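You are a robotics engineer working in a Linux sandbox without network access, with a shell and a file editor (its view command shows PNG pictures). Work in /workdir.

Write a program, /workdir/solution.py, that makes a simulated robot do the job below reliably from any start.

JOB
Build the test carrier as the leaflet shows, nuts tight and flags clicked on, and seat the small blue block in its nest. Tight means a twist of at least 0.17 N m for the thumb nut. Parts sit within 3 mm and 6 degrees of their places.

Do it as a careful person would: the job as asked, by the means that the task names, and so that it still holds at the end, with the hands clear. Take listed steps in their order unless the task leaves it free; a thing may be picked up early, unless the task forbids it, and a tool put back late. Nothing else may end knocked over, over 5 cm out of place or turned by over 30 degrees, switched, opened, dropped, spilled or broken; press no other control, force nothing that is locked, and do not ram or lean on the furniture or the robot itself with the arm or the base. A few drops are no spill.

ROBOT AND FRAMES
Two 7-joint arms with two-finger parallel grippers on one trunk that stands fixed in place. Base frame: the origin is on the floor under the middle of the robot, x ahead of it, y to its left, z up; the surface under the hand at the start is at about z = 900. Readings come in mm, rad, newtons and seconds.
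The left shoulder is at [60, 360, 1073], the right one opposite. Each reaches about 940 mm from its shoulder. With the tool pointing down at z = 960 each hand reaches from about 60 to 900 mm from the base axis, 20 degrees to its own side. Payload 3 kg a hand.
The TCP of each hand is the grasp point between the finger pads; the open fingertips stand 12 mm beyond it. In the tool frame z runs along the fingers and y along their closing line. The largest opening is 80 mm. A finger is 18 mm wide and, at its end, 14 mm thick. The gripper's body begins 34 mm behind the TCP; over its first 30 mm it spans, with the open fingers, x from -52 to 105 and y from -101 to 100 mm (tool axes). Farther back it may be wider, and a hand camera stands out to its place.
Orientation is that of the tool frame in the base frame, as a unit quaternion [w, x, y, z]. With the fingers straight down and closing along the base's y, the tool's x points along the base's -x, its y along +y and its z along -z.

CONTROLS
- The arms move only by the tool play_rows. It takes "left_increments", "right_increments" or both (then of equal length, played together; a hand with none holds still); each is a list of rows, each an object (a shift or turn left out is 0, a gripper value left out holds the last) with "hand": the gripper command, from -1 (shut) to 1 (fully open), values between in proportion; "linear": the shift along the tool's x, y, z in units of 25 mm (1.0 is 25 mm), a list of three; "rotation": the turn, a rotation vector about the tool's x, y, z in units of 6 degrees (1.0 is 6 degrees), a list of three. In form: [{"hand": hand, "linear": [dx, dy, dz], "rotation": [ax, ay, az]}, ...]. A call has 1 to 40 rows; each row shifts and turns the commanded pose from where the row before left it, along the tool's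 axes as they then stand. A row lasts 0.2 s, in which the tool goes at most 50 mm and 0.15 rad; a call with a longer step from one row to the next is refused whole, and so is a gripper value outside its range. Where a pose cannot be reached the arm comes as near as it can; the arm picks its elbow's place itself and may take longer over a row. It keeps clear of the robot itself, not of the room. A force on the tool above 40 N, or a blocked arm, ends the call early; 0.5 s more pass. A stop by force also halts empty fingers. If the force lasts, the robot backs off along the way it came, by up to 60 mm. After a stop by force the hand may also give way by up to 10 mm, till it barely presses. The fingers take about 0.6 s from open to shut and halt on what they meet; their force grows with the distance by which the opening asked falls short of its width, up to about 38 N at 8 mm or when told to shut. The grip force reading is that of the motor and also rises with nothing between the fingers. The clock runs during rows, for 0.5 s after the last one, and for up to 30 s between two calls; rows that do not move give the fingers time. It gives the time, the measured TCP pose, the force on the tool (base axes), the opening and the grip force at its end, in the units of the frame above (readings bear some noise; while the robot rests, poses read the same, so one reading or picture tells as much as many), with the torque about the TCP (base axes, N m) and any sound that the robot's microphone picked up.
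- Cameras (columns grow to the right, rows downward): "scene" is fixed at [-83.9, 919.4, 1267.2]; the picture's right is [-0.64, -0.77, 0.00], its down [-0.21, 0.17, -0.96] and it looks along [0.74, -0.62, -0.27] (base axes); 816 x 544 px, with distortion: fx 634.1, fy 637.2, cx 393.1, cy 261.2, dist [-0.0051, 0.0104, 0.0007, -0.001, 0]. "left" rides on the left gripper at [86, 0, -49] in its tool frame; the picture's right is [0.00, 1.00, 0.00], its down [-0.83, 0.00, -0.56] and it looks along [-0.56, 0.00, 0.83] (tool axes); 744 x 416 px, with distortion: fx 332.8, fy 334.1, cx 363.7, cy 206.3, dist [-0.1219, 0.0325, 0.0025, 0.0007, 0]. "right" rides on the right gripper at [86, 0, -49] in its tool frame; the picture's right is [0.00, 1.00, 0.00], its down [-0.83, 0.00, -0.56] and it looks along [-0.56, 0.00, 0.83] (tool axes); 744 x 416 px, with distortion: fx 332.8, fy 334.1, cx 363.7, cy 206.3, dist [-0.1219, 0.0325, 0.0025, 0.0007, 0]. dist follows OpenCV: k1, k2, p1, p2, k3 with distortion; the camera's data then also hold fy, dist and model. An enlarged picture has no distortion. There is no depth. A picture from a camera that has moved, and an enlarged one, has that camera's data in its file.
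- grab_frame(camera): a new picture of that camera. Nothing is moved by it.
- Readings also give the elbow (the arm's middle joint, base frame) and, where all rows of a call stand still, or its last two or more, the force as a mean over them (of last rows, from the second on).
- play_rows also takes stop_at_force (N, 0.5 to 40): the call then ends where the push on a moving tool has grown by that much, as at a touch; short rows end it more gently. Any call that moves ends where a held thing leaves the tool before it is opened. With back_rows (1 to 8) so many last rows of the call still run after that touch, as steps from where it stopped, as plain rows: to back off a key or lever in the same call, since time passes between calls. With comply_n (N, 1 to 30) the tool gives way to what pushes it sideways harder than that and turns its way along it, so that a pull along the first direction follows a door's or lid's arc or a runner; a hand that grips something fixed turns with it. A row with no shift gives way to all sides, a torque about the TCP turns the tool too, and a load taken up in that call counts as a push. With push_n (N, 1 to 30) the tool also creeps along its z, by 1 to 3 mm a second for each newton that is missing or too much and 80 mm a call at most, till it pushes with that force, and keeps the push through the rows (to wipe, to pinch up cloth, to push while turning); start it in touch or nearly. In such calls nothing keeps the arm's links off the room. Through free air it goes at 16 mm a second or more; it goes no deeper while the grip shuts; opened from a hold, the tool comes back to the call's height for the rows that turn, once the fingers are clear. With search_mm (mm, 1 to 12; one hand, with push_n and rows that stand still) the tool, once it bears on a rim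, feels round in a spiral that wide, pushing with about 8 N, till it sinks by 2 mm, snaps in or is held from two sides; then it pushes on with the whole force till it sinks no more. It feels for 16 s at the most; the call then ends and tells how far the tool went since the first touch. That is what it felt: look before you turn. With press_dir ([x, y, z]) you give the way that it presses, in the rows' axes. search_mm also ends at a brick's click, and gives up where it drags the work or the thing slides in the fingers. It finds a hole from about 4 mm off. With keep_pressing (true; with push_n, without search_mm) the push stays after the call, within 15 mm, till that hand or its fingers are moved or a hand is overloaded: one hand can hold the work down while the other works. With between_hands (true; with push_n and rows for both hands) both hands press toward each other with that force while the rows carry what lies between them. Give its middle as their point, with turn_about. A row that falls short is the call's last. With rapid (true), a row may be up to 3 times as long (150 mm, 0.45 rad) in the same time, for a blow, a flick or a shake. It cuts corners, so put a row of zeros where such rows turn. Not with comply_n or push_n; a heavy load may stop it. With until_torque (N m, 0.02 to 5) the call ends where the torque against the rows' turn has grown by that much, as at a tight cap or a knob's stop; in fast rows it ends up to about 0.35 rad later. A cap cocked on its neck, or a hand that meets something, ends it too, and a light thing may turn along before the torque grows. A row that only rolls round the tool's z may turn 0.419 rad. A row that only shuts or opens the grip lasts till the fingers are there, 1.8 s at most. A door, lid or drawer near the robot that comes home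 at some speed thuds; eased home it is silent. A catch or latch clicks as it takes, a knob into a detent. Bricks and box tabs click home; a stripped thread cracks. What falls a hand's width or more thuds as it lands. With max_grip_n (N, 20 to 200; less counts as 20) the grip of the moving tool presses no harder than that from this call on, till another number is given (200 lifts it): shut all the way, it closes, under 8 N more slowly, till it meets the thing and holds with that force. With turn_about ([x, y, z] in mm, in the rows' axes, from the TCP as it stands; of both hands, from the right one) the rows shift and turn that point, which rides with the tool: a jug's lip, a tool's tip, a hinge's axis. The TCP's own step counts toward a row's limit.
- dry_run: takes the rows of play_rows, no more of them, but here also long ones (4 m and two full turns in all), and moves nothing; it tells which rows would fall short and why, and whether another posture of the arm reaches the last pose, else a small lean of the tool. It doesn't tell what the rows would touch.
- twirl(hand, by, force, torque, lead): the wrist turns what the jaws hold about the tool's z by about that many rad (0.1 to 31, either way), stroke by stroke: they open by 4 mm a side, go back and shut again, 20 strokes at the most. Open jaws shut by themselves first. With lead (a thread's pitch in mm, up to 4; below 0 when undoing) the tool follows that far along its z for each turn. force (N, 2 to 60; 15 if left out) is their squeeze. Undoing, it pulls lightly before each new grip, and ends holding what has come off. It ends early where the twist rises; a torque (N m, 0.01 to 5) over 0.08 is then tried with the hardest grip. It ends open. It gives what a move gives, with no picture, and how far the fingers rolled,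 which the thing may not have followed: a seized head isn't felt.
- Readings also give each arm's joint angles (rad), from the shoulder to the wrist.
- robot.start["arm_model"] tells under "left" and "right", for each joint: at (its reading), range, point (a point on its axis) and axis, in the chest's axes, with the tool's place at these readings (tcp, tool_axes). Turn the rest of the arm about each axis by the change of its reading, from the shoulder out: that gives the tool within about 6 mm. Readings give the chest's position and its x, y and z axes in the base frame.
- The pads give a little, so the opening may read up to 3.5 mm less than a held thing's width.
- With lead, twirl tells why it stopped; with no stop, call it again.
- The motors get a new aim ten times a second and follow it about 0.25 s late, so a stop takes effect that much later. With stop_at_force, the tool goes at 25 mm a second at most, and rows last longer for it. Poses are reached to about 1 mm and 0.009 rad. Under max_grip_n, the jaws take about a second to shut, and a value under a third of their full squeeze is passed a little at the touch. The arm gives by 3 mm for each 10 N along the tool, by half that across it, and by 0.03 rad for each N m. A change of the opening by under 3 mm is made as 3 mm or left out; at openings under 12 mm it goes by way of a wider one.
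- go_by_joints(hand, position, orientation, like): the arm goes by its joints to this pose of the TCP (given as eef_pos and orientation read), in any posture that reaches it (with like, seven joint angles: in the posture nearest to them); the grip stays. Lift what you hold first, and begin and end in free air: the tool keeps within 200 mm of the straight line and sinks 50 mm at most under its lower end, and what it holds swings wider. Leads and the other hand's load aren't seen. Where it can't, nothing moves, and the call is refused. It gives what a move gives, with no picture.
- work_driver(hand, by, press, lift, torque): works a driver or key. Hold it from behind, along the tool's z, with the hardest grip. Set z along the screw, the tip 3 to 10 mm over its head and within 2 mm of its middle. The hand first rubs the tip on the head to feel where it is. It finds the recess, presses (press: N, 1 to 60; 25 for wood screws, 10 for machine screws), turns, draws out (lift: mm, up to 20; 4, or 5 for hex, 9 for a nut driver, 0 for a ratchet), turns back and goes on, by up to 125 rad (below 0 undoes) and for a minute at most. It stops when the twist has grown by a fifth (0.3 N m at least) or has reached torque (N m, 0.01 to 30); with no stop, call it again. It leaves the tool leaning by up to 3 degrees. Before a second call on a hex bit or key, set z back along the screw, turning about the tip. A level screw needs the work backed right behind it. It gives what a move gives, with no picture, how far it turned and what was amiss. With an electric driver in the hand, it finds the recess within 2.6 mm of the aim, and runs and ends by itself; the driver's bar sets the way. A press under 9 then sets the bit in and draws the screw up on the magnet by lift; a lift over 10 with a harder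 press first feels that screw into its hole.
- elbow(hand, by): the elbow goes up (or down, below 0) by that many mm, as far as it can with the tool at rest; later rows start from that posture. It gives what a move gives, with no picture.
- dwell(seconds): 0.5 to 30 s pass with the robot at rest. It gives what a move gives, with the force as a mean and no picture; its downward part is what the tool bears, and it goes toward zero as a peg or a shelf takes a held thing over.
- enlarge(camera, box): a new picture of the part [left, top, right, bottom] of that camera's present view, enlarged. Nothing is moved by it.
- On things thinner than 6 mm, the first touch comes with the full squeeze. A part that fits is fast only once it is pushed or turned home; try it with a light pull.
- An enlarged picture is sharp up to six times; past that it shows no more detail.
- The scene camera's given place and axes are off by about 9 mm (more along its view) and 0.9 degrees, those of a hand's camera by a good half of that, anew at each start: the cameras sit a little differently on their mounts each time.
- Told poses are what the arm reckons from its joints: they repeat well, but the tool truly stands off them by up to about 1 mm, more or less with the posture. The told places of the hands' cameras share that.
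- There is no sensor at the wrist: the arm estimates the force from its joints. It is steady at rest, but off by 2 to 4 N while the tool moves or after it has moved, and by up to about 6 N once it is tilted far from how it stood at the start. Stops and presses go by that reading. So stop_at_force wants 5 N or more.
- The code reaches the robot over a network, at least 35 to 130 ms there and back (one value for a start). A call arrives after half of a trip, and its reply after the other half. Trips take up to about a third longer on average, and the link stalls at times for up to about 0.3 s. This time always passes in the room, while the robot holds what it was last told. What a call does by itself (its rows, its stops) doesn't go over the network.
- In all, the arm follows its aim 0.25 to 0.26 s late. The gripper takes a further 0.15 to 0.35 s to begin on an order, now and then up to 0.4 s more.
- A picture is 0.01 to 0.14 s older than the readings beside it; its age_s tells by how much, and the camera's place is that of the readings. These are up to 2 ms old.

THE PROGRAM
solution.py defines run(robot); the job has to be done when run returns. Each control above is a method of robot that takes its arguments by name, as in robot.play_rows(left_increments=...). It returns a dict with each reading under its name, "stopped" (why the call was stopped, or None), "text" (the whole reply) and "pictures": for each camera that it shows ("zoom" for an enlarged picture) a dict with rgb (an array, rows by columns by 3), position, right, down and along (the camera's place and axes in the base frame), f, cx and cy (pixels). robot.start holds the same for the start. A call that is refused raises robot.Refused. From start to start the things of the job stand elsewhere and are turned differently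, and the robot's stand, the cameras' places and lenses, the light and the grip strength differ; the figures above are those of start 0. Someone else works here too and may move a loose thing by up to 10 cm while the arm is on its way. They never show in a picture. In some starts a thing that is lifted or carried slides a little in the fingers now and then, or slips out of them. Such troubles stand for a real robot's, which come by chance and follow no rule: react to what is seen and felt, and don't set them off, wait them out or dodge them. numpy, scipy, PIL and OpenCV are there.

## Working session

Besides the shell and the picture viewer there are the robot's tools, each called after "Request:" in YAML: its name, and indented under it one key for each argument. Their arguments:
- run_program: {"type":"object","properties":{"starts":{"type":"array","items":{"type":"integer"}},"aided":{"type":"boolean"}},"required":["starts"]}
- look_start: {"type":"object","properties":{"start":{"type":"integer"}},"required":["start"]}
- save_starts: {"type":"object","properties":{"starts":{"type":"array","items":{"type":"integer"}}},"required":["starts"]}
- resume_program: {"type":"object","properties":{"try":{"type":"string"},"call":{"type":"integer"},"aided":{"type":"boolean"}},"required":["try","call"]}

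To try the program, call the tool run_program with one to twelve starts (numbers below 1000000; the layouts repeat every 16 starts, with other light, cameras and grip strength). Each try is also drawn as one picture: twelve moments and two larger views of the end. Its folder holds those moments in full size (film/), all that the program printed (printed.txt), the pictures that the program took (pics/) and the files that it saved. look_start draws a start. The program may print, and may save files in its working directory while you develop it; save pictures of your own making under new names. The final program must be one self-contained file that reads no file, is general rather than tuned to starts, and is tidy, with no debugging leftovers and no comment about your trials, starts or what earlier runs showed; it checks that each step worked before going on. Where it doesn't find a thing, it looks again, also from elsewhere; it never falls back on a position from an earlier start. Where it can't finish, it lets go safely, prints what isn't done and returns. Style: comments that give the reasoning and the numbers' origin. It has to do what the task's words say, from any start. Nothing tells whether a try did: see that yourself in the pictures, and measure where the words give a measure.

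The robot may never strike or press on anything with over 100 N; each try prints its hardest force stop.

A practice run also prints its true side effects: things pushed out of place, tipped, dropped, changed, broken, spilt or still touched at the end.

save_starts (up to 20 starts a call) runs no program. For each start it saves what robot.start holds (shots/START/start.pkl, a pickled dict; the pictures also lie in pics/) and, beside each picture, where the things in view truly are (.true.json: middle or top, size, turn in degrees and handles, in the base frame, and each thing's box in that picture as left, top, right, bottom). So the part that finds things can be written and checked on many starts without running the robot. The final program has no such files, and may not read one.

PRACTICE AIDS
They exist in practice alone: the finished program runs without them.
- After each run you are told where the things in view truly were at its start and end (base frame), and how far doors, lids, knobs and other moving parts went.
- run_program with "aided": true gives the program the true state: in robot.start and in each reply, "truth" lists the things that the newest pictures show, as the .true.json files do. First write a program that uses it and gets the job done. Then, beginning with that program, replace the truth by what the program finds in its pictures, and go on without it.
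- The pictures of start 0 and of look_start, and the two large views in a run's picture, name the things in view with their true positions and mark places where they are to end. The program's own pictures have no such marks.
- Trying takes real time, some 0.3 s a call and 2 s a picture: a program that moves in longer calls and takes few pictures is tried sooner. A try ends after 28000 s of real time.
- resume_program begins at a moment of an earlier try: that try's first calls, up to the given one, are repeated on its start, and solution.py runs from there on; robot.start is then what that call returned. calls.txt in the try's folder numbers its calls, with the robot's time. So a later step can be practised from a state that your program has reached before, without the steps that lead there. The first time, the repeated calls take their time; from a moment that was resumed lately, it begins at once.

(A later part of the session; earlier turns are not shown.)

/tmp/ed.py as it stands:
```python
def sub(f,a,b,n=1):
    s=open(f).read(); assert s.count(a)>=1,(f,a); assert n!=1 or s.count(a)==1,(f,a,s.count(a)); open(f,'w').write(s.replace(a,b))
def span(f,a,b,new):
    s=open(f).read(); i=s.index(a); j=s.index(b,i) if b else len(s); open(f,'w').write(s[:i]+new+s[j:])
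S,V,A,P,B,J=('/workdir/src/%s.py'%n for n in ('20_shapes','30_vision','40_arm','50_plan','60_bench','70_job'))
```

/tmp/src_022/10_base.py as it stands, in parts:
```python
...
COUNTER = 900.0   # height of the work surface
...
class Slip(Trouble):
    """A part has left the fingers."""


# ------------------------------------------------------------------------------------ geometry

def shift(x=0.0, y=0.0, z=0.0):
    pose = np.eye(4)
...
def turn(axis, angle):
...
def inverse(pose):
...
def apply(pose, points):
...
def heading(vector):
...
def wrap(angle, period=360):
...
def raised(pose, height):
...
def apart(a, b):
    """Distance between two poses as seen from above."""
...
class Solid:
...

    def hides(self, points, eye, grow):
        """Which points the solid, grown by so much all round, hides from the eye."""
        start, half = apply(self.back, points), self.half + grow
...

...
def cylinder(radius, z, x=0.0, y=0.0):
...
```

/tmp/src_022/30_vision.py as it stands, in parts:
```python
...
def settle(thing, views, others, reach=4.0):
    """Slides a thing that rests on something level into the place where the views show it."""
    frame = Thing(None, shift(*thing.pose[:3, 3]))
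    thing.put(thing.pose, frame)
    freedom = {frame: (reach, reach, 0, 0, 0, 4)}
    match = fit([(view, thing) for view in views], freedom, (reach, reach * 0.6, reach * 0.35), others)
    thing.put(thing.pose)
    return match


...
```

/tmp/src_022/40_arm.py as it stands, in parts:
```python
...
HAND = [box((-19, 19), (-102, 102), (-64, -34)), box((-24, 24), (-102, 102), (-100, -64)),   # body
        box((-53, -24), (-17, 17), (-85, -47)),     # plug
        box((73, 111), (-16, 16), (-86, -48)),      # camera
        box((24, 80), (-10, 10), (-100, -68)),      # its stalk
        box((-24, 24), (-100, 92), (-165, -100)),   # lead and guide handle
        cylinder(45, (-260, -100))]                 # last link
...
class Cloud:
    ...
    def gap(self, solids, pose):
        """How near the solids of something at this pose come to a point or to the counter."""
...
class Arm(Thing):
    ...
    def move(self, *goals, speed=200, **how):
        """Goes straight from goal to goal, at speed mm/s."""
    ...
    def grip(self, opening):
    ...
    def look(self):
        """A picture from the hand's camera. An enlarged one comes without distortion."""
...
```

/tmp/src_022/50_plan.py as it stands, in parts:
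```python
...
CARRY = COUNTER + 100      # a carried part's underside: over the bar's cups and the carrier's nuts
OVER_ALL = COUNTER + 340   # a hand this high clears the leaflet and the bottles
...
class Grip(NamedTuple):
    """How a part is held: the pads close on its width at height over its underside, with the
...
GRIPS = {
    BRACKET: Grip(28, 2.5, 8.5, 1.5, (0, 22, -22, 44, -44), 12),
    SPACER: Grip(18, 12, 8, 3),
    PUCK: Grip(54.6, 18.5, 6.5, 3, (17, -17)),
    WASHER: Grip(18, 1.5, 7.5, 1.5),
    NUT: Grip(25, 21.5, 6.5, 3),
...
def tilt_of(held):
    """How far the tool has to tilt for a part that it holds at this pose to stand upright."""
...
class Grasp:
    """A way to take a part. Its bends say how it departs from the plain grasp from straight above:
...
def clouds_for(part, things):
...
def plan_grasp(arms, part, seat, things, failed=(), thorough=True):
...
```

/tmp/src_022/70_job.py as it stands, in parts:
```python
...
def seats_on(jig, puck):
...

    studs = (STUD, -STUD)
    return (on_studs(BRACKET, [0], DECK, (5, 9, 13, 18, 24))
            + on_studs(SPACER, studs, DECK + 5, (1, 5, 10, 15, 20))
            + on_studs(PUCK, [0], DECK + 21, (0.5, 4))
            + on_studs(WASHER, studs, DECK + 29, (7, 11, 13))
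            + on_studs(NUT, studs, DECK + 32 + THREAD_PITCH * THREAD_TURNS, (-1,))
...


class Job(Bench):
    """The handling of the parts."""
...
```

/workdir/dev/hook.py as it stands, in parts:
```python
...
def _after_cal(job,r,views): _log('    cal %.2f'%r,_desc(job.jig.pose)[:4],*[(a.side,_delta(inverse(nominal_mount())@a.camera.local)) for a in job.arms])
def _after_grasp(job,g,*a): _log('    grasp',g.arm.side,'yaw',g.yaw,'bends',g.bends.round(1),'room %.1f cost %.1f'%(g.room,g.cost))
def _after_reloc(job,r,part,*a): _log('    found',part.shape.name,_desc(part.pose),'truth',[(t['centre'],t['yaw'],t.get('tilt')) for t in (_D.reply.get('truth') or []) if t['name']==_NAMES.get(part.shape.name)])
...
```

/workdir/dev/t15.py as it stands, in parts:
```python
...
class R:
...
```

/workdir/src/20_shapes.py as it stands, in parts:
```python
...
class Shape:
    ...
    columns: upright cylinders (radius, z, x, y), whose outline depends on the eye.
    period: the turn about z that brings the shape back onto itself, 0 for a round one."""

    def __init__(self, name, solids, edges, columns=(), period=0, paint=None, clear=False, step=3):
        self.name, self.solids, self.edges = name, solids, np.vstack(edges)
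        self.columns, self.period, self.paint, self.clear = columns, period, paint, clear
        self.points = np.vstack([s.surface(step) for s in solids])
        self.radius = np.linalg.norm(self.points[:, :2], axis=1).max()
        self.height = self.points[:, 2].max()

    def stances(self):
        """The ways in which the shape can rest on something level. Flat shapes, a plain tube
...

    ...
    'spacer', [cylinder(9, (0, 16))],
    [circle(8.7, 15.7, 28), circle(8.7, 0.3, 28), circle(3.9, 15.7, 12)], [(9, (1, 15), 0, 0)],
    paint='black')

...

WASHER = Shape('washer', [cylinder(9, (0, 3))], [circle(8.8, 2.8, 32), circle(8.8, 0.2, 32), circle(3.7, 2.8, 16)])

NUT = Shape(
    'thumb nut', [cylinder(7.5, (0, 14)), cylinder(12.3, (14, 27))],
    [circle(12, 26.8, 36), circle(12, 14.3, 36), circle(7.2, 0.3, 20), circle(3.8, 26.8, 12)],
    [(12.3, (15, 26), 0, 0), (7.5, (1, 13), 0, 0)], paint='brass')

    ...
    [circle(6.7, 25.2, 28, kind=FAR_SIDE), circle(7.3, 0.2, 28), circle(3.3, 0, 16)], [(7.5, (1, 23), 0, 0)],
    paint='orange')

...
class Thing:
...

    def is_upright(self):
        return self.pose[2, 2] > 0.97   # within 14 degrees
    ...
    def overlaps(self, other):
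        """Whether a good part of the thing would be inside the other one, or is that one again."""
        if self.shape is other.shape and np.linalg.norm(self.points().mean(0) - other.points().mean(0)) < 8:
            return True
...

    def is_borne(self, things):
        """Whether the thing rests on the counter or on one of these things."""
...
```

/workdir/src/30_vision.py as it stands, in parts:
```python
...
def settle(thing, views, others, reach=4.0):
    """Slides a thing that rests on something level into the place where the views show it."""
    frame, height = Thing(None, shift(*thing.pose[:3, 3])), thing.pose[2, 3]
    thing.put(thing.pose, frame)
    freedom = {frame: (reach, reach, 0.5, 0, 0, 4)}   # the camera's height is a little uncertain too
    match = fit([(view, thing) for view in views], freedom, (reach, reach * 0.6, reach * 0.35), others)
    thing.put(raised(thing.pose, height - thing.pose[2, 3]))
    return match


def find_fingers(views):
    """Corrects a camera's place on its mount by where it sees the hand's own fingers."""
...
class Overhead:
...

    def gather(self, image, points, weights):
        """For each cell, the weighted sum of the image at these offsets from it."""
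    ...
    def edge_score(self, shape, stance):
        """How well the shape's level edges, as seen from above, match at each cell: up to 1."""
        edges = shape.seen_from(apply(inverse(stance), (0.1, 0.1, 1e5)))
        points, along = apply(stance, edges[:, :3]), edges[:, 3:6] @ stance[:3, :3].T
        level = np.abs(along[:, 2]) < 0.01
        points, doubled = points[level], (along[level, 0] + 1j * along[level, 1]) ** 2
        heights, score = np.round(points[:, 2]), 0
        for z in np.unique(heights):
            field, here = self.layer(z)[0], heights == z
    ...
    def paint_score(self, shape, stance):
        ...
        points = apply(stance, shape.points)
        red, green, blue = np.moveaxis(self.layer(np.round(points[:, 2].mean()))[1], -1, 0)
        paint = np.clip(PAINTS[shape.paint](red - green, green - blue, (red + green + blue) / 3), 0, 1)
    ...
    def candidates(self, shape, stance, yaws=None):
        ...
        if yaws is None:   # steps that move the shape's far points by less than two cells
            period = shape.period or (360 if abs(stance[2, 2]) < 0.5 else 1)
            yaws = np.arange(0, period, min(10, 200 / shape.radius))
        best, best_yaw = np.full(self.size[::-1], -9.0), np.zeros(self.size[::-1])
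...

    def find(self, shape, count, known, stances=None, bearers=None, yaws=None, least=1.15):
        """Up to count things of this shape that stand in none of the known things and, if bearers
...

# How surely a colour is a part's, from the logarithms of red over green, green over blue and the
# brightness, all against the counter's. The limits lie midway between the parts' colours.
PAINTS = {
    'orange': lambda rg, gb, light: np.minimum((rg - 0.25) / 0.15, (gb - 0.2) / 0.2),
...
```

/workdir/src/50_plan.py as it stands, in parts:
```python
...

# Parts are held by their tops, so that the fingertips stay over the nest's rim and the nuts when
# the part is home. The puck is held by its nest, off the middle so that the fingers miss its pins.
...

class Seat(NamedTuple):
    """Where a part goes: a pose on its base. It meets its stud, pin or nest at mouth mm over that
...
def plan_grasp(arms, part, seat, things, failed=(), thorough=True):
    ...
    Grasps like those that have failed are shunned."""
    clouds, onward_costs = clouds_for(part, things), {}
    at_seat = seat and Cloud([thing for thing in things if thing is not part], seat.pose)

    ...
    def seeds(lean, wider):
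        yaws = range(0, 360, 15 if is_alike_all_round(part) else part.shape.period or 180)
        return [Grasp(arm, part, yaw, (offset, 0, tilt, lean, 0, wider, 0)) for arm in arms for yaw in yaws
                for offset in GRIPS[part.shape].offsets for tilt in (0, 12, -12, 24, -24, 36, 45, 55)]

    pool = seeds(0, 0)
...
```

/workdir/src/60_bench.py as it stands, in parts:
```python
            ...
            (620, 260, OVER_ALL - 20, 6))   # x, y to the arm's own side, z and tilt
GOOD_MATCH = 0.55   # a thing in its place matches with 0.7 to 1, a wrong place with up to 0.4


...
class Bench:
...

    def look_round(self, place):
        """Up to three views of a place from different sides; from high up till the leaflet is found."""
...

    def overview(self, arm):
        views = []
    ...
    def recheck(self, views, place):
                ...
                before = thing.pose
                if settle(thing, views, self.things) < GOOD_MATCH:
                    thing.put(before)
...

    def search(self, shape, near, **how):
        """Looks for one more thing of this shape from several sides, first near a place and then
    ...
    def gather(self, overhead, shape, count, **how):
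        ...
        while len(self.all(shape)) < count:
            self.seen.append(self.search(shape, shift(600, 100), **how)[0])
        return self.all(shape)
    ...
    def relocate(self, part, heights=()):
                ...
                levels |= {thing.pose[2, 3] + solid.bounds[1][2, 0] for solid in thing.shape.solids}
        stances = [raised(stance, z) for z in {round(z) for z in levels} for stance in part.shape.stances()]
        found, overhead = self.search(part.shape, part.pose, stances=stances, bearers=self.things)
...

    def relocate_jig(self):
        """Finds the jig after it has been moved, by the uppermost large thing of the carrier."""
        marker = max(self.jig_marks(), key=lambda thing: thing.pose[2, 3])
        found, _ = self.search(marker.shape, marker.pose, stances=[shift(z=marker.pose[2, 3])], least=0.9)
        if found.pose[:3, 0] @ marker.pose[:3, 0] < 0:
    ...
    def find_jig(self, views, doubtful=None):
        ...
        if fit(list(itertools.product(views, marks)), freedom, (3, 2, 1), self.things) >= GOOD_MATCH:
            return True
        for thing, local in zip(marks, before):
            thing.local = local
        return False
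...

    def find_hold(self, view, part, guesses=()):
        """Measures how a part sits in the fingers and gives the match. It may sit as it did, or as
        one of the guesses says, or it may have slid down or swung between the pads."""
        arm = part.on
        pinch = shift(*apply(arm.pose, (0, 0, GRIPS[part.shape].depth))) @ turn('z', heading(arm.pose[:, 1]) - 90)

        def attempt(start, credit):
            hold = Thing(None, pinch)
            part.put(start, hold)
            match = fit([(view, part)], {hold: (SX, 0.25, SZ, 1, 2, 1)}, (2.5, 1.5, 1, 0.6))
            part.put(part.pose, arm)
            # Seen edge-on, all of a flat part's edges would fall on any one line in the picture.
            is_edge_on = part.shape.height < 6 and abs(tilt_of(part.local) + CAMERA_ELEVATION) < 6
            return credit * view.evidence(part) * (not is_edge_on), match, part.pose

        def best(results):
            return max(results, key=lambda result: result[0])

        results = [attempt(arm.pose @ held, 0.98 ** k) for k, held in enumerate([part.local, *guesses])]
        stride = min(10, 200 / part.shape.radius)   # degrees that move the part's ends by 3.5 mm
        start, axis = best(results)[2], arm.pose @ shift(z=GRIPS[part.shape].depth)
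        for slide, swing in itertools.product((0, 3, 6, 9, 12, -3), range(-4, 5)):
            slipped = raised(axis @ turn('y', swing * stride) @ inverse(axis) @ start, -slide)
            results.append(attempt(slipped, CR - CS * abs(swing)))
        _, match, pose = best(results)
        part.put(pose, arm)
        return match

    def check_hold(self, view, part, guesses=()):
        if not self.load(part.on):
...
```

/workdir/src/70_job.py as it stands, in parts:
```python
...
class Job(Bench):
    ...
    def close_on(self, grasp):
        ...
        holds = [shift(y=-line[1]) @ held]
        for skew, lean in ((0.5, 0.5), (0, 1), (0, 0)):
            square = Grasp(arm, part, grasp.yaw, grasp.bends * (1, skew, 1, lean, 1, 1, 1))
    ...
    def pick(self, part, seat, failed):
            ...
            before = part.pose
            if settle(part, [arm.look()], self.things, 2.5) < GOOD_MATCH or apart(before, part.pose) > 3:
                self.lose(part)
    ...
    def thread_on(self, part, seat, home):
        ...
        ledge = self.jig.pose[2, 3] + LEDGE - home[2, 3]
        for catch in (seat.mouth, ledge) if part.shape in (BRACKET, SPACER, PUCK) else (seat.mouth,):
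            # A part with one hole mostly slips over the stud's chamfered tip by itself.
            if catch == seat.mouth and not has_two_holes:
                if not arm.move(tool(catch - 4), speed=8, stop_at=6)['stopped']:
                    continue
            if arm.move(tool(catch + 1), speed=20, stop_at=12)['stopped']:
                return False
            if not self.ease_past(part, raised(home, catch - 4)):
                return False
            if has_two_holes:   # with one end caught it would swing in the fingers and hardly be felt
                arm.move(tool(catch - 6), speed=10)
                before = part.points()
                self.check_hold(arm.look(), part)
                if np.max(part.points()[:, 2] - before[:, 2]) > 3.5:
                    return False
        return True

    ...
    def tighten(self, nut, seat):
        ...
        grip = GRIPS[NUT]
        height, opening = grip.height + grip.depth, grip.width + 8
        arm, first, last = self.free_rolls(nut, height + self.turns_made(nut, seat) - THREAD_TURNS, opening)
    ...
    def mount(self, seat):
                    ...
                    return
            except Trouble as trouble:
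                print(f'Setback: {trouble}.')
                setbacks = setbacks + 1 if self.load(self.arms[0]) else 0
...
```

```bash
cd /workdir; export OMP_NUM_THREADS=1 OPENBLAS_NUM_THREADS=1; cat > /tmp/e.py <<'E'
exec(open('/tmp/ed.py').read())
import shutil; shutil.copy('/tmp/src_022/30_vision.py',V)
sub(V,'''    frame = Thing(None, shift(*thing.pose[:3, 3]))
    thing.put(thing.pose, frame)
    freedom = {frame: (reach, reach, 0, 0, 0, 4)}
    match = fit([(view, thing) for view in views], freedom, (reach, reach * 0.6, reach * 0.35), others)
    thing.put(thing.pose)
''','''    frame, height = Thing(None, shift(*thing.pose[:3, 3])), thing.pose[2, 3]
    thing.put(thing.pose, frame)
    freedom = {frame: (reach, reach, 0.5, 0, 0, 4)}   # the camera's height is a little uncertain too
    match = fit([(view, thing) for view in views], freedom, (reach, reach * 0.6, reach * 0.35), others)
    thing.put(raised(thing.pose, height - thing.pose[2, 3]))
''')
span(B,"    def find_hold(","    def check_hold(",'''    def find_hold(self, view, part, guesses=()):
        """Measures how a part sits in the fingers and gives the match. It may sit as it did, or as
        one of the guesses says, or it may have slid down or swung between the pads. The less
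        likely a way is, the better it has to match."""
        arm = part.on
        pinch = arm.pose @ shift(z=GRIPS[part.shape].depth)

        def attempt(start, doubt):
            hold = Thing(None, shift(*pinch[:3, 3]) @ turn('z', heading(pinch[:, 1]) - 90))
            part.put(start, hold)
            match = fit([(view, part)], {hold: (SX, 0.25, SZ, SR, 2, SY)}, (2.5, 1.5, 1, 0.6))
            part.put(part.pose, arm)
            # Seen edge-on, all of a flat part's edges would fall on any one line in the picture.
            is_edge_on = part.shape.height < 6 and abs(tilt_of(part.local) + CAMERA_ELEVATION) < 6
            return match - doubt - is_edge_on, match, part.pose

        def best(*results):
            return max(results, key=lambda result: result[0])

        result = best(attempt(part.pose, 0), *(attempt(arm.pose @ held, 0.02) for held in guesses))
        start, stride = result[2], min(10, 200 / part.shape.radius)   # degrees that move its ends by 3.5 mm
        for slide, swing in itertools.product(range(0, 13, 3), range(-4, 5)):
            if result[0] < 1 - (doubt := 0.06 + 0.03 * abs(swing)):
                swung = pinch @ turn('y', swing * stride) @ inverse(pinch) @ start
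                result = best(result, attempt(raised(swung, -slide), doubt))
        part.put(result[2], arm)
        return result[1]

''')
E
python /tmp/e.py; cat > dev/t17.py <<'E'
# in-hand benchmark on the logged holds
exec(open('/workdir/dev/off.py').read())
import re,collections
SX,SZ,SR,SY=map(float,sys.argv[1:5]); R=collections.defaultdict(list); t0=time.time()
NM={'bracket':'belt bracket','puck':'carrier puck','spacer':'spacer','washer':'washer','block':'small block','thumb nut':'thumb nut','flag':'sensor flag'}
for f in sorted(glob.glob('runs/02[12]*/log.txt')):
    run=f.split('/')[1]
    for l in open(f):
        m=re.match(r'\s+hold v(\d+) (\S+)',l)
        if not m: continue
        job,v=runjob(run,int(m[1]))
        if not v.held: continue
        p,=v.held; tr=[t for t in v.truth if t['name']==NM[p.shape.name]]
        if not tr: continue
        m0=job.find_hold(v,p); mid=apply(p.pose,(0,0,p.shape.height/2)); t=min(tr,key=lambda t:np.linalg.norm(mid-t['centre'])); e=mid-t['centre']
        dt=np.degrees(np.arccos(min(1,p.pose[2,2])))-t['tilt']; dy=wrap(heading(p.pose[:,0])-t['yaw'],p.shape.period or 1e-6)
        if abs(dt)<90: R[p.shape.name].append((m0,np.hypot(*e[:2]),abs(e[2]),abs(dt),abs(dy)))
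        if np.linalg.norm(e)>2.6 or m0<.75 or 90>abs(dt)>6: print(run,m[1],p.shape.name,'%.2f'%m0,e.round(1),'dt %.0f (true %d) dy %.1f'%(dt,t['tilt'],dy))
for k,a in R.items(): a=np.array(a); print(k,len(a),'mean',a.mean(0),'max',a.max(0))
print(time.time()-t0)
E
python dev/t17.py 0.6 1.2 1 1 > /tmp/o1 & python dev/t17.py 0.6 1.2 4 1.5 > /tmp/o2; wait; cat /tmp/o1 /tmp/o2
```

```text
021_start38 12 bracket 0.83 [-1.   0.5 -0.6] dt 11 (true 0) dy 0.2
021_start38 13 bracket 0.84 [-0.2 -0.6 -1.1] dt -10 (true 11) dy 0.5
021_start38 14 bracket 0.85 [-0.   0.6 -0.7] dt -10 (true 11) dy 0.0
021_start38 15 bracket 0.83 [ 0.4 -0.1 -2. ] dt -9 (true 10) dy -0.1
021_start39 21 bracket 0.83 [-0.5 -0.  -0.9] dt 11 (true 0) dy -0.3
021_start42 31 spacer 0.65 [-1.1  1.1  3.8] dt 9 (true 11) dy 0.0
021_start47 24 spacer 0.69 [-2.  -1.8 -0.1] dt 6 (true 2) dy 0.0
022_start37 12 bracket 0.84 [-0.1  0.1 -1.5] dt 13 (true 0) dy -0.2
022_start38 12 bracket 0.81 [-0.1 -0.4 -0.2] dt 11 (true 1) dy -0.5
022_start38 13 bracket 0.84 [ 0.9  0.8 -3.4] dt -9 (true 11) dy 0.1
022_start38 14 bracket 0.87 [-0.3 -0.1 -1.3] dt -10 (true 11) dy -0.1
022_start38 15 bracket 0.84 [-0.1  0.4 -1.4] dt -9 (true 10) dy 0.3
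022_start38 42 washer 0.90 [0.3 0.5 0.5] dt -7 (true 8) dy -0.0
022_start39 30 bracket 0.81 [-1.   0.1  0.3] dt 12 (true 0) dy 0.1
022_start39 59 washer 0.84 [ 0.5 -0.8 -0.3] dt 8 (true 0) dy 0.0
022_start39 127 block 0.89 [-1.4  0.2 -3.9] dt 1 (true 14) dy 0.8
022_start59 15 bracket 1.00 [ 0.1  0.5 -2.5] dt -1 (true 2) dy -0.6
022_start62 32 spacer 0.89 [-2.6 -1.7  2. ] dt 2 (true 0) dy 0.0
022_start62 33 spacer 0.77 [-2.7 -1.7  1.9] dt -2 (true 2) dy -0.0
bracket 82 mean [0.95 0.71 0.76 1.92 0.27] max [ 1.    1.92  3.38 12.93  0.97]
spacer 79 mean [0.96 0.82 0.42 1.09 0.  ] max [1.   3.17 3.77 8.63 0.  ]
puck 78 mean [0.86 0.75 0.48 0.57 0.26] max [0.93 1.72 1.52 1.86 0.71]
washer 65 mean [0.95 0.67 0.32 0.97 0.  ] max [1.   1.97 1.03 8.42 0.  ]
thumb nut 54 mean [0.93 0.63 0.36 0.44 0.  ] max [1.   1.47 1.9  2.91 0.  ]
flag 40 mean [0.98 0.74 0.39 0.56 0.  ] max [1.   1.84 0.86 1.38 0.  ]
block 22 mean [0.98 0.77 0.58 0.88 0.41] max [1.   1.55 3.93 2.2  1.55]
42.44909739494324
021_start38 15 bracket 0.82 [ 0.4 -0.  -1.9] dt -9 (true 10) dy -0.1
021_start42 31 spacer 0.69 [-0.8 -0.  -1.5] dt -4 (true 11) dy 0.0
022_start34 78 thumb nut 0.83 [ 1.7  0.2 -0.6] dt 11 (true 73) dy 0.0
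022_start38 15 bracket 0.86 [-0.1  0.5 -1.2] dt -8 (true 10) dy 0.3
022_start39 127 block 0.88 [-1.5  0.2 -4. ] dt 1 (true 14) dy 1.0
022_start62 32 spacer 0.80 [-2.8 -1.8  2.2] dt 2 (true 0) dy 0.0
022_start62 33 spacer 0.72 [-2.7 -2.1  2. ] dt -1 (true 2) dy 0.0
bracket 82 mean [0.96 0.69 0.68 0.93 0.27] max [1.   1.92 2.4  8.77 0.78]
spacer 79 mean [0.95 0.81 0.4  0.96 0.  ] max [1.   3.37 2.16 4.16 0.  ]
puck 78 mean [0.86 0.74 0.47 0.58 0.27] max [0.93 1.71 1.52 1.85 0.73]
washer 65 mean [0.96 0.66 0.33 0.51 0.  ] max [1.   1.96 1.02 4.81 0.  ]
thumb nut 54 mean [0.93 0.65 0.34 0.6  0.  ] max [ 0.99  1.73  1.13 10.86  0.  ]
flag 40 mean [0.98 0.74 0.39 0.6  0.  ] max [1.   1.83 0.86 1.36 0.  ]
block 22 mean [0.98 0.76 0.58 0.82 0.38] max [1.   1.57 3.98 2.27 1.29]
40.90459060668945
```

```bash
cd /workdir; export OMP_NUM_THREADS=1 OPENBLAS_NUM_THREADS=1; cat > /tmp/e.py <<'E'
exec(open('/tmp/ed.py').read())
sub(B,"(SX, 0.25, SZ, SR, 2, SY)","(0.6, 0.25, 1.2, 4, 2, 1.5)")
sub(B,'''GOOD_MATCH = 0.55   # a thing in its place matches with 0.7 to 1, a wrong place with up to 0.4
''','''# A thing matches with 0.7 to 1 if its pose is right, with about 0.5 if it is there but a little
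# different, and with up to 0.3 if it is not there at all.
GOOD_MATCH, PRESENT = 0.62, 0.42
''')
sub(B,"if settle(thing, views, self.things) < GOOD_MATCH:","if settle(thing, views, self.things) < PRESENT:")
sub(J,"self.things, 2.5) < GOOD_MATCH or","self.things, 2.5) < PRESENT or")
sub(J,"for skew, lean in ((0.5, 0.5), (0, 1), (0, 0)):","for skew, lean in ((0.5, 0.5), (0, 0), (0, 1)):")
# deeper grips
span(P,"# Parts are held by their tops","class Seat",'''# Parts are held as deep as the fingertips may go when the part is home, so that they can slide a
# little without falling. The puck is held by its nest, off the middle so that the fingers miss its pins.
GRIPS = {
    BRACKET: Grip(28, 2.5, 5.5, 4.5, (0, 22, -22, 44, -44), 12),
    SPACER: Grip(18, 10.5, 6, 5),
    PUCK: Grip(54.6, 17.5, 5.5, 4, (17, -17)),
    WASHER: Grip(18, 1.5, 5, 4),
    NUT: Grip(25, 20.5, 5.5, 4),
    FLAG: Grip(15, 18.5, 5, 6),
    BLOCK: Grip(45, 39.5, 5, 4, (0, 13, -13), 28),
}


''')
sub(P,'''        return [Grasp(arm, part, yaw, (offset, 0, tilt, lean, 0, wider, 0)) for arm in arms for yaw in yaws
                for offset in GRIPS[part.shape].offsets for tilt in (0, 12, -12, 24, -24, 36, 45, 55)]
''','''        return [Grasp(arm, part, yaw, (offset, 0, tilt, lean, shallow, wider, 0))
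                for arm, yaw, offset, shallow in itertools.product(arms, yaws, grip.offsets, (0, grip.spare - 1))
                for tilt in (0, 12, -12, 24, -24, 36, 45, 55)]
''')
sub(P,"    clouds, onward_costs = clouds_for(part, things), {}\n","    grip, clouds, onward_costs = GRIPS[part.shape], clouds_for(part, things), {}\n")
sub(J,"height, opening = grip.height + grip.depth, grip.width + 8","height, opening = NUT.height + 1, grip.width + 8   # the fingertips end over the nest's rim")
E
python /tmp/e.py; cat dev/t15.py
```

```text
exec(open('/workdir/dev/t6.py').read().split("if __name__=='__main__':\n  st")[0])
class R:
    def __init__(s,n): s.start=pickle.load(open(f'shots/{n}/start.pkl','rb'))
for n in map(int,sys.argv[1:]) if sys.argv[1:] else range(16):
    T=world(n); job=Job(R(n)); job.seen=T; arms=job.arms
    V,c=survey(n); V=V[:8]
    for h in c: c[h].local=C[n][h]
    job.bare_spots=Overhead(V,*WORK_AREA,[T[-1]]).bare_spots([t for t in T if t.shape in GRIPS])
    jig=job.all(JIG)[0]; puck=job.all(PUCK)[0]; out=[]; t0=time.time()
    for seat in seats_on(jig,puck):
        part=job.part_for(seat)
        for rep in range(2):
            g,_=plan_grasp(arms,part,seat,T)
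            others=Cloud(job.others(part),seat.pose)
            if g is None: out.append(part.shape.name+':NONE'); break
            held=inverse(g.tool)@part.pose; pl,c=plan_placing(g.arm,held,seat,others)
            b=''.join(' %s%.0f'%(k,v) for k,v in zip(('o','sk','t','ln','sh','w','side'),g.bends) if abs(v)>=0.8 and not(k=='o' and part is puck) and not (k=='sk' and not part.shape.period))
            s='%s %s'%(part.shape.name.split()[-1][:3],g.arm.side[0].upper())+b+(' R%.0f'%g.room if g.room<7 else '')+(' RELAY' if c>RELAY else (' d%.0f'%pl[1] if pl[1]>7 else '')+(' c%.0f'%c if c>12 else ''))
            if len(s)>6: out.append(s)
            if c<=RELAY: break
            old=part.pose; part.local,part.on=held,g.arm; t1=time.time()
            keep=g.arm.readings; g.arm.readings=dict(keep); g.arm.readings[g.arm.side+'_eef_pos']=g.way[-1][:3,3]
            tool,short=plan_staging(arms,part,seat,job.others(part),job.bare_spots); g.arm.readings=keep
            part.put(tool@held); out.append('->%s %.0fs'%(desc(part.pose)[[0,1,3]].round(),time.time()-t1))
        part.put(seat.pose@shift(z=-6*(seat.shape is NUT)),seat.base)
        if seat.shape in (NUT,FLAG):
            a,f,l=job.free_rolls(part,28 if seat.shape is NUT else 37.6,33 if seat.shape is NUT else 2)
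            if f-l<280: out.append('%s span %s %.0f..%.0f'%(seat.shape.name[-4:],a.side[0],f,l))
    print(n,'%.0fs'%(time.time()-t0),' | '.join(out),flush=True)
```

```bash
cd /workdir; export OMP_NUM_THREADS=1 OPENBLAS_NUM_THREADS=1; sed -i 's/(5, 9, 13, 18, 24)/(7, 10, 14, 18, 24)/; s/(7, 11, 13)/(9, 11, 13)/' src/70_job.py; sed -n 1,25p dev/t6.py; (python dev/t15.py 0 1 2 3 4 5 6 7 > /tmp/o1 2>&1 & python dev/t15.py 8 9 10 11 12 13 14 15 > /tmp/o2 2>&1; wait); cat /tmp/o1 /tmp/o2
```

```text
exec(open('/workdir/dev/t3.py').read().split("if __name__")[0])
CUP1={0:(800,370),1:(800,220),2:(700,220),3:(700,170),4:(750,320),5:(750,220),6:(750,220),7:(750,270),8:(800,370),9:(650,170),10:(800,270),11:(700,320),12:(750,220),13:(700,220),14:(650,320),15:(800,170)}
LF.update({0:(630,653,-86.5),2:(540,501,-85.5)})
def world(n):
    T=truth(n); x,y=CUP1[n]
    T+=[Thing(CUP,shift(x,y,900)),Thing(CUP,shift(x+10,y-120,900)),Thing(MEASURE,shift(x+10,y+110,900))]
    w=[t.pose for t in T if t.shape is WASHER]
    T.append(Thing(RAIL,shift(*(w[0][:2,3]+w[1][:2,3])/2,900)@turn('z',heading(w[0][:2,3]-w[1][:2,3]))))
    T.append(Thing(REST_BAR,[t.pose for t in T if t.shape is BRACKET][0]@shift(z=-13)))
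    T.append(Thing(LEAFLET,shift(*LF[n][:2],900)@turn('z',LF[n][2])))
    return T
if __name__=='__main__':
  st={}
  for n in range(16):
    V,c=survey(n); V=V[:8]; T=world(n)
    for h in c: c[h].local=C[n][h]
    t0=time.time()
    O=Overhead(V,(300,1050),(-450,550),[T[-1]])
    for s in (JIG,CUP,MEASURE,RAIL,BRACKET,PUCK,BLOCK,NUT,FLAG,SPACER,WASHER):
        tr=[t for t in T if t.shape is s]; good=[];bad=[]
        for P,sc in O.candidates(s,shift(z=tr[0].pose[2,3]),len(tr)+4):
            t=Thing(s,P); q=fit([(v,t) for v in V],{t:(4,4,0,0,0,4 if s.period else 0)},(4,2.5,1.5),[T[-1]]) or 0
            d=min(apart(t.pose,u.pose) for u in tr)
            if d<5: good.append((sc,q,d,n))
            elif d>s.radius: bad.append((sc,q,n,min(T,key=lambda u:apart(t.pose,u.pose)).shape.name if min(apart(t.pose,u.pose) for u in T)<45 else str(desc(t.pose)[:2].round())))
0 4s bra L o-44 d24 | puc L R6 | was L d9 | was L d9 | nut L t-12 | blo L o13 sk-11 t60 ln6
1 25s bra L o44 t24 d14 | spa R t-12 R5 | puc L R5 | was L R0 d9 | was L R1 d9 | blo R o10 t32 ln-14 sh4 R2 c14
2 12s bra R o44 t36 d14 | spa L t24 sh4 | puc L R6 | was L R2 d9 | was L d9
3 22s bra L o44 t24 d14 | spa R t-12 R5 | puc L R6 | was L sh3 R-0 d9 | was L R-1 d9 | nut L t-12 | fla L t12 sh5 R6
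4 12s bra L o44 sk6 t17 sh4 w-5 R3 d10 | puc L t13 sh2 side14 R6 | was L d9 | was L d9 | nut R t-12
5 17s bra R o14 sk-8 t2 ln9 side-35 R6 d18 | spa R t-12 R5 | puc L R6 | was L o2 t23 ln1 sh3 R7 d11 | was L d9
6 23s bra L o44 sk1 t39 ln-11 sh2 w-8 R3 d14 | spa L o-4 t16 ln3 sh5 | puc L R6 | was L R0 d9 | was L d9 | blo L t24
7 20s bra L o28 sk-5 ln10 side-22 R3 d18 | puc L R6 | was L sh3 R-0 d9 | was L d9 | nut R t-12
8 16s bra L t-1 ln3 R7 d10 | puc L R6 | was L t-12 sh3 d11 | was L d9 | nut L o-4 R3 | nut L t-12 R7
9 16s bra R o-4 t18 d18 | puc L R6 | was L R0 d9 | was L d9
10 23s bra L o22 t45 d24 | spa L t24 sh4 | spa L o2 t14 ln10 side-5 R1 | puc L R6 | was L t-10 R6 d13 c13 | was L d9 | blo L o8 t3 ln-4 sh2 R7
11 16s bra L o-38 sk-4 t12 R7 d18 | puc L R6 | was L o2 t21 ln3 sh1 d11 | was L d9 | fla L sh5 R6
12 23s bra L o39 side-9 d18 | spa L t-12 R5 | puc R sk-6 t1 ln1 R0 | was L sh3 R-0 d9 | was L d9 | nut R t-12
13 12s bra R o44 t24 R6 d14 | puc L R6 | was L o2 t12 R6 d11 | was L d9 | blo L sk2 t-12
14 11s bra R o-44 R7 d18 | puc L t-12 sh3 | was L d9 | was L t24 sh3 R0 d13
15 11s bra L o-44 t-12 d18 | spa R o-3 t22 ln-2 side7 R1 | puc R R6 | was L t36 sh3 R7 d11 c13 | was L d9 | fla R t12 R5 | blo R t-12
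```

```bash
cd /workdir; export OMP_NUM_THREADS=1 OPENBLAS_NUM_THREADS=1; cat > /tmp/w.py <<'E'
exec(open('/workdir/dev/t15.py').read().split('for n in map')[0])
for n in (1,3,7,12):
  for gr in (Grip(18,1.5,7.5,1.5),Grip(18,1.5,5,4)):
    GRIPS[WASHER]=gr
    T=world(n); job=Job(R(n)); job.seen=T; arms=job.arms; jig=job.all(JIG)[0]; puck=job.all(PUCK)[0]
    for seat in seats_on(jig,puck)[:6]:
        part=job.part_for(seat)
        if seat.shape is WASHER:
            g,c=plan_grasp(arms,part,seat,T); rail=job.all(RAIL)[0]; ev=clouds_for(part,T)
            print(n,gr.depth,g.arm.side,g.bends.round(1),'room %.1f cost %.1f'%(g.room,c),'to rail %.0f'%wrap(heading(g.tool[:,0])-heading(rail.pose[:,0]),180),'hand %.1f'%(ev[0].gap(HAND,g.tool)-4),'open %.1f shut %.1f'%(ev[0].gap(fingers(round(g.opening)).solids,g.tool),ev[1].gap(fingers(18).solids,g.tool)))
        part.put(seat.pose,seat.base)
E
python /tmp/w.py
```

```text
1 7.5 left [  0.    0.  -12.    0.    0.5   0.    0. ] room 3.8 cost 14.9 to rail 16 hand 3.8 open 7.5 shut 3.5
1 7.5 left [0. 0. 0. 0. 0. 0. 0.] room 1.0 cost 16.4 to rail -29 hand 1.0 open 7.3 shut 1.4
1 5 left [0 0 0 0 0 0 0] room 0.2 cost 18.4 to rail 31 hand 15.4 open 4.8 shut 1.1
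1 5 left [ 0.  -0.8  0.   0.   0.   0.   0. ] room 0.7 cost 17.1 to rail -30 hand 1.2 open 4.9 shut 1.2
3 7.5 left [ 0.  0. 12.  0.  0.  0.  0.] room 0.1 cost 23.5 to rail -30 hand 7.2 open 4.6 shut 1.0
3 7.5 right [ 0.   0.  36.   0.   0.5  0.   0. ] room 6.7 cost 20.9 to rail 15 hand 9.9 open 6.2 shut 3.2
3 5 left [0 0 0 0 3 0 0] room -0.5 cost 29.4 to rail -30 hand -0.5 open 3.6 shut 0.9
3 5 left [0 0 0 0 0 0 0] room -0.5 cost 25.1 to rail 30 hand 0.6 open 4.9 shut 0.8
7 7.5 left [  0.   0. -12.   0.   0.   0.   0.] room 0.3 cost 22.2 to rail 30 hand 5.9 open 5.9 shut 1.1
7 7.5 left [0. 0. 0. 0. 0. 0. 0.] room 8.2 cost 0.9 to rail -15 hand 14.0 open 7.5 shut 3.7
7 5 left [0 0 0 0 3 0 0] room -0.5 cost 28.9 to rail 30 hand -0.5 open 7.2 shut 1.1
7 5 left [0 0 0 0 0 0 0] room 8.2 cost 0.9 to rail -15 hand 13.7 open 7.3 shut 3.7
12 7.5 left [0.  0.  0.  0.  0.5 0.  0. ] room -0.5 cost 25.8 to rail 30 hand -0.5 open 7.3 shut 0.9
12 7.5 left [0. 0. 0. 0. 0. 0. 0.] room 8.3 cost 1.5 to rail 15 hand 18.0 open 7.5 shut 3.8
12 5 left [0 0 0 0 3 0 0] room -0.5 cost 29.5 to rail 30 hand -0.5 open 7.3 shut 0.9
12 5 left [0 0 0 0 0 0 0] room 8.3 cost 1.5 to rail 15 hand 18.0 open 7.3 shut 3.8
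```

```bash
cd /workdir; export OMP_NUM_THREADS=1 OPENBLAS_NUM_THREADS=1; cat > /tmp/e.py <<'E'
exec(open('/tmp/ed.py').read())
B0='/workdir/src/10_base.py'
sub(B0,'''    """A part has left the fingers."""
''','''    """A part has left the fingers."""


class Gone(Trouble):
    """A thing has been looked for everywhere in vain."""
''')
# shapes
sub(S,'''    period: the turn about z that brings the shape back onto itself, 0 for a round one."""

    def __init__(self, name, solids, edges, columns=(), period=0, paint=None, clear=False, step=3):
        self.name, self.solids, self.edges = name, solids, np.vstack(edges)
        self.columns, self.period, self.paint, self.clear = columns, period, paint, clear
''','''    period: the turn about z that brings the shape back onto itself, 0 for a round one.
    tilts: how it can come to rest after a fall, but for ways that look like standing upright."""

    def __init__(self, name, solids, edges, columns=(), period=0, paint=None, tilts=(), clear=False, step=3):
        self.name, self.solids, self.edges, self.columns = name, solids, np.vstack(edges), columns
        self.period, self.paint, self.tilts, self.clear = period, paint, tilts, clear
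''')
span(S,"    def stances(self):","    def hides(self, points, eye, grow):\n        hidden",'''    def stances(self, levels):
        """The poses in which the shape can rest at these heights, with its middle over the origin."""
        poses = [turn('y', tilt) @ shift(z=-self.height / 2) for tilt in (0, *self.tilts)]
        return [raised(pose, level - min(solid.lowest(pose) for solid in self.solids))
                for level in levels for pose in poses]

''')
sub(S,"[(9, (1, 15), 0, 0)],\n    paint='black')","[(9, (1, 15), 0, 0)],\n    paint='black', tilts=(90,))")
sub(S,"WASHER = Shape('washer', [cylinder(9, (0, 3))], [circle(8.8, 2.8, 32), circle(8.8, 0.2, 32), circle(3.7, 2.8, 16)])",
"""WASHER = Shape(
    'washer', [cylinder(9, (0, 3))], [circle(8.8, 2.8, 32), circle(8.8, 0.2, 32), circle(3.7, 2.8, 16)],
    tilts=(35, 60))   # leaning on something""")
sub(S,"paint='brass')","paint='brass', tilts=(71, 90, 180))   # 71: on head and neck")
sub(S,"    paint='orange')","    paint='orange', tilts=(90, 180))")
sub(S,'''    def is_upright(self):''','''    def middle(self):
        return apply(self.pose, (0, 0, self.shape.height / 2))

    def is_upright(self):''')
sub(S,"np.linalg.norm(self.points().mean(0) - other.points().mean(0)) < 8","np.linalg.norm((self.middle() - other.middle())[:2]) < 8")
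# vision
sub(V,'''def find_fingers(views):''','''def lean(thing, views, others, level_match):
    """Tilts a thing, if the views clearly show that it leans on something. Gives the match."""
    level, middle = thing.pose, shift(*thing.middle())
    results = [(level_match + 0.1, level_match, level)]
    for tilt in [np.eye(4)] + [turn(axis, 15 * s) for axis in 'xy' for s in SIDES]:
        frame = Thing(None, middle)
        thing.put(middle @ tilt @ inverse(middle) @ level, frame)
        match = fit([(view, thing) for view in views], {frame: (3, 3, 3, 10, 10, 4)}, (4, 2.5, 1.5, 1), others)
        if thing.pose[:3, 2] @ level[:3, 2] < np.cos(np.radians(4)) and thing.can_rest(others):
            results.append((match, match, thing.pose))
    _, match, pose = max(results, key=lambda result: result[0])
    if not thing.shape.period and abs(pose[2, 2]) < 0.99:   # a round thing keeps its y level
        pose = pose @ turn('z', heading(-pose[2]))
    thing.put(pose)
    return match


def find_fingers(views):''')
span(S,"    def is_borne(self, things):",None,'''    def can_rest(self, things):
        """Whether the thing could stay as it is among these things: it sticks in none of them, it
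        stands on one or on the counter, and it touches one if it is off balance."""
        lowest = self.points()[:, 2].min()
        if lowest < COUNTER - 2.5 or any(map(self.overlaps, things)):
            return False
        lowered = Thing(self.shape, raised(self.pose, -2.5))
        if any(lowered.depths(thing).max() > 0 for thing in things):
            return True
        needs_prop = self.shape is WASHER and not self.is_upright()
        return lowest < COUNTER + 2.5 and (not needs_prop or any(self.depths(thing).max() > -2.5 for thing in things))
''')
sub(V,'''        """How well the shape's level edges, as seen from above, match at each cell: up to 1."""''','''        """How well the shape's edges, as seen from above, match at each cell: up to 1."""''')
sub(V,'''        level = np.abs(along[:, 2]) < 0.01
        points, doubled = points[level], (along[level, 0] + 1j * along[level, 1]) ** 2
        heights, score = np.round(points[:, 2]), 0
''','''        flat = np.abs(along[:, 2]) < 0.6
        points, doubled = points[flat], np.exp(2j * np.radians(heading(along[flat].T)))
        heights, score = self.CELL * np.round(points[:, 2] / self.CELL), 0
''')
sub(V,"self.layer(np.round(points[:, 2].mean()))","self.layer(self.CELL * np.round(points[:, 2].mean() / self.CELL))")
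sub(V,"(360 if abs(stance[2, 2]) < 0.5 else 1)","(360 if abs(stance[2, 2]) < 0.99 else 1)")
sub(V,"min(10, 200 / shape.radius)","min(15, 200 / shape.radius)")
span(V,"    def find(self, shape, count","\n\n# How surely",'''    def find(self, shape, count, known, stances=None, may_lean=False, yaws=None, least=1.15):
        """Up to count things of this shape besides the known ones. Each is judged by its score
        and the share of its edges that match; real parts get 1.3 to 1.8 in all."""
        def is_possible(guess):
            return guess[0].can_rest(known) if may_lean else not any(map(guess[0].overlaps, known))

        def ranked(entries):
            return sorted(entries, key=lambda entry: -entry[0] - entry[1])

        found, things = [], []
        for stance in stances or [shift(z=COUNTER)]:
            guesses = ((Thing(shape, pose), score) for pose, score in self.candidates(shape, stance, yaws))
            for thing, score in itertools.islice(filter(is_possible, guesses), count + 2):
                found.append((score, settle(thing, self.views, known, max(4.0, shape.radius / 30)), thing))
        if may_lean:
            found = [(score, lean(thing, self.views, known, match), thing) for score, match, thing in ranked(found)[:6]]
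        for score, match, thing in ranked(found):
            if score + match >= least and not any(map(thing.overlaps, things + known)):
                things.append(thing)
        return things[:count]
''')
# bench
span(B,"    def look_round(self, place):","    def overview",'''    def look_round(self, place, height=CARRY + 110):
        """Up to three views of a place from different sides; from high up till the leaflet is found."""
        views, heights = [], (height, OVER_ALL) if self.all(LEAFLET) else (OVER_ALL,)
        while len(views) < 3 and (view := self.look_at(place, heights, list(self.arms), views)):
            views.append(view)
        return views

''')
span(B,"    def search(self","    def gather",'''    def refind(self, overhead, place):
        """Follows the things round a place that have been shifted too. Gives those it cannot find."""
        missing = self.recheck(overhead.views, place)
        for thing in [thing for thing in missing if thing.shape not in (JIG, LEAFLET)]:
            levels = {COUNTER, round(thing.points()[:, 2].min())}
            near = [other for other in self.others(thing) if other not in missing or other.shape is thing.shape]
            for again in overhead.find(thing.shape, 1, near, thing.shape.stances(levels)):
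                thing.put(again.pose)
                missing.remove(thing)
        return missing

    def search(self, shape, near, **how):
        """Looks for one more thing of this shape from several sides: round a place, there again
        from lower down, and then all over the counter."""
        grid = [shift(x, y) for x in (480, 720) for y in (-280, -40, 200, 440)]
        grid.sort(key=lambda place: apart(place, near))
        for place, height in [(near, 110), (near, 40)] + [(place, 110) for place in grid]:
            for _ in range(2):   # what shows far off the middle has to show again from close by
                place = shift(*place[:2, 3], COUNTER)
                if not (views := self.look_round(place, CARRY + height)):
                    break
                overhead = Overhead(views, *around(place, 110 + height + shape.radius), self.all(LEAFLET))
                missing = self.refind(overhead, place)
                known = [thing for thing in self.things if thing not in missing or thing.shape is shape]
                if not (found := overhead.find(shape, 1, known, **how)):
                    break
                if apart(found[0].pose, place) < 70:
                    return found[0]
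                place = found[0].pose
        raise Gone(f'the {shape.name} is nowhere to be seen')

''')
sub(B,"self.search(shape, shift(600, 100), **how)[0])","self.search(shape, shift(600, 100), **how))")
span(B,"        stances = [raised(stance, z) for z in {round","    def relocate_jig",'''        stances = part.shape.stances({round(level) for level in levels})
        part.put(self.search(part.shape, part.pose, stances=stances, may_lean=True).pose)
        self.lost.remove(part)

''')
sub(B,"found, _ = self.search(marker","found = self.search(marker")
sub(J,'''            except Trouble as trouble:
                print(f'Setback''','''            except Gone:
                raise
            except Trouble as trouble:
                print(f'Setback''')
span(J,"        for catch in (seat.mouth, ledge) if","        return True\n\n    def place",'''        for catch in (seat.mouth, ledge) if part.shape in (BRACKET, SPACER, PUCK) else (seat.mouth,):
            # Other parts mostly slip over the chamfer of their stud, pin or nest by themselves.
            is_easy = catch == seat.mouth and not has_two_holes
            if not is_easy or arm.move(tool(catch - 4), speed=8, stop_at=6)['stopped']:
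                if not is_easy and arm.move(tool(catch + 1), speed=20, stop_at=12)['stopped']:
                    return False
                arm.move(tool(catch + 1))
                if not self.ease_past(part, raised(home, catch - 4)):
                    return False
            if part.shape.period:   # with one end caught, a wide part swings in the fingers and is hardly felt
                arm.move(tool(catch - 6), speed=10)
                before = part.points()
                self.check_hold(arm.look(), part)
                if np.max(part.points()[:, 2] - before[:, 2]) > 3.5:
                    return False
''')
E
python /tmp/e.py; python - <<'E'
exec(open('/tmp/ed.py').read())
span(J,"            is_easy = catch","            if part.shape.period:",'''            is_easy = catch == seat.mouth and not has_two_holes
            if not is_easy or arm.move(tool(catch - 4), speed=8, stop_at=6)['stopped']:
                if arm.move(tool(catch + 1), speed=20, stop_at=12)['stopped']:
                    return False
                if not self.ease_past(part, raised(home, catch - 4)):
                    return False
''')
E
cat dev/t16.py; cat dev/t13.py | head -30
```

```text
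# offline relocate: t16.py RUN firstview shape-name x y z  (uses the run's recorded views)
exec(open('/workdir/dev/off.py').read())
def offline_relocate(run,n,name,near,out=None):
    job,v=runjob(run,n); vs=[runview(run,k) for k in range(n,n+3)]
    for w in vs: w.camera=v.camera if w.side==v.side else w.camera
    part=Thing(NAMES[name],shift(*near)); job.seen.append(part); job.lost.append(part)
    calls=[]
    def lr(place):
        calls.append(place); return vs if len(calls)<=2 else []
    job.look_round=lr; before={t:t.pose for t in job.things}; t0=time.time()
    try: job.relocate(part); print(run,n,name,desc(part.pose).round(1),len(calls),'%.0fs'%(time.time()-t0),[(t.shape.name,desc(t.pose)[:4].round()) for t in before if apart(t.pose,before[t])>3])
    except Trouble as e: print(run,n,e)
    return [draw(w,[t for t in job.things if apart(t.pose,part.pose)<100],job.things) for w in vs]
if __name__=='__main__':
    grid(offline_relocate(sys.argv[1],int(sys.argv[2]),sys.argv[3],list(map(float,sys.argv[4:7]))),'/tmp/g.png')
exec(open('/workdir/dev/t6.py').read().split("if __name__=='__main__':\n  st")[0])
class R:
    def __init__(s,n): s.start=pickle.load(open(f'shots/{n}/start.pkl','rb'))
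for n in map(int,sys.argv[1:]):
    b=Bench(R(n)); V,c=load(glob.glob(f'/workdir/runs/01[12]_start{n}/shots.pkl')[0],{a.side:a.camera for a in b.arms}); t0=time.time()
    def ov(arm):
        vs=[v for v in V[:8] if v.hand==arm.side]; find_fingers(vs); return vs
    b.overview=ov; b.go=lambda *a:None; b.look_at=lambda *a:None
    for a in b.arms: a.move=lambda *a,**k:None
    try: b.survey()
    except Trouble as e: print(n,e)
    T=world(n); s=''
    for t in b.things:
        u=min([u for u in T if u.shape is t.shape],key=lambda u:apart(u.pose,t.pose)); d=apart(u.pose,t.pose)
        s+=' %s %.1f'%(t.shape.name.split()[-1][:3],d)+(str(desc(t.pose)[:2].round()) if d>6 else '')
    print(n,'%.0fs'%(time.time()-t0),len(b.things),len(T),s,flush=True)
```

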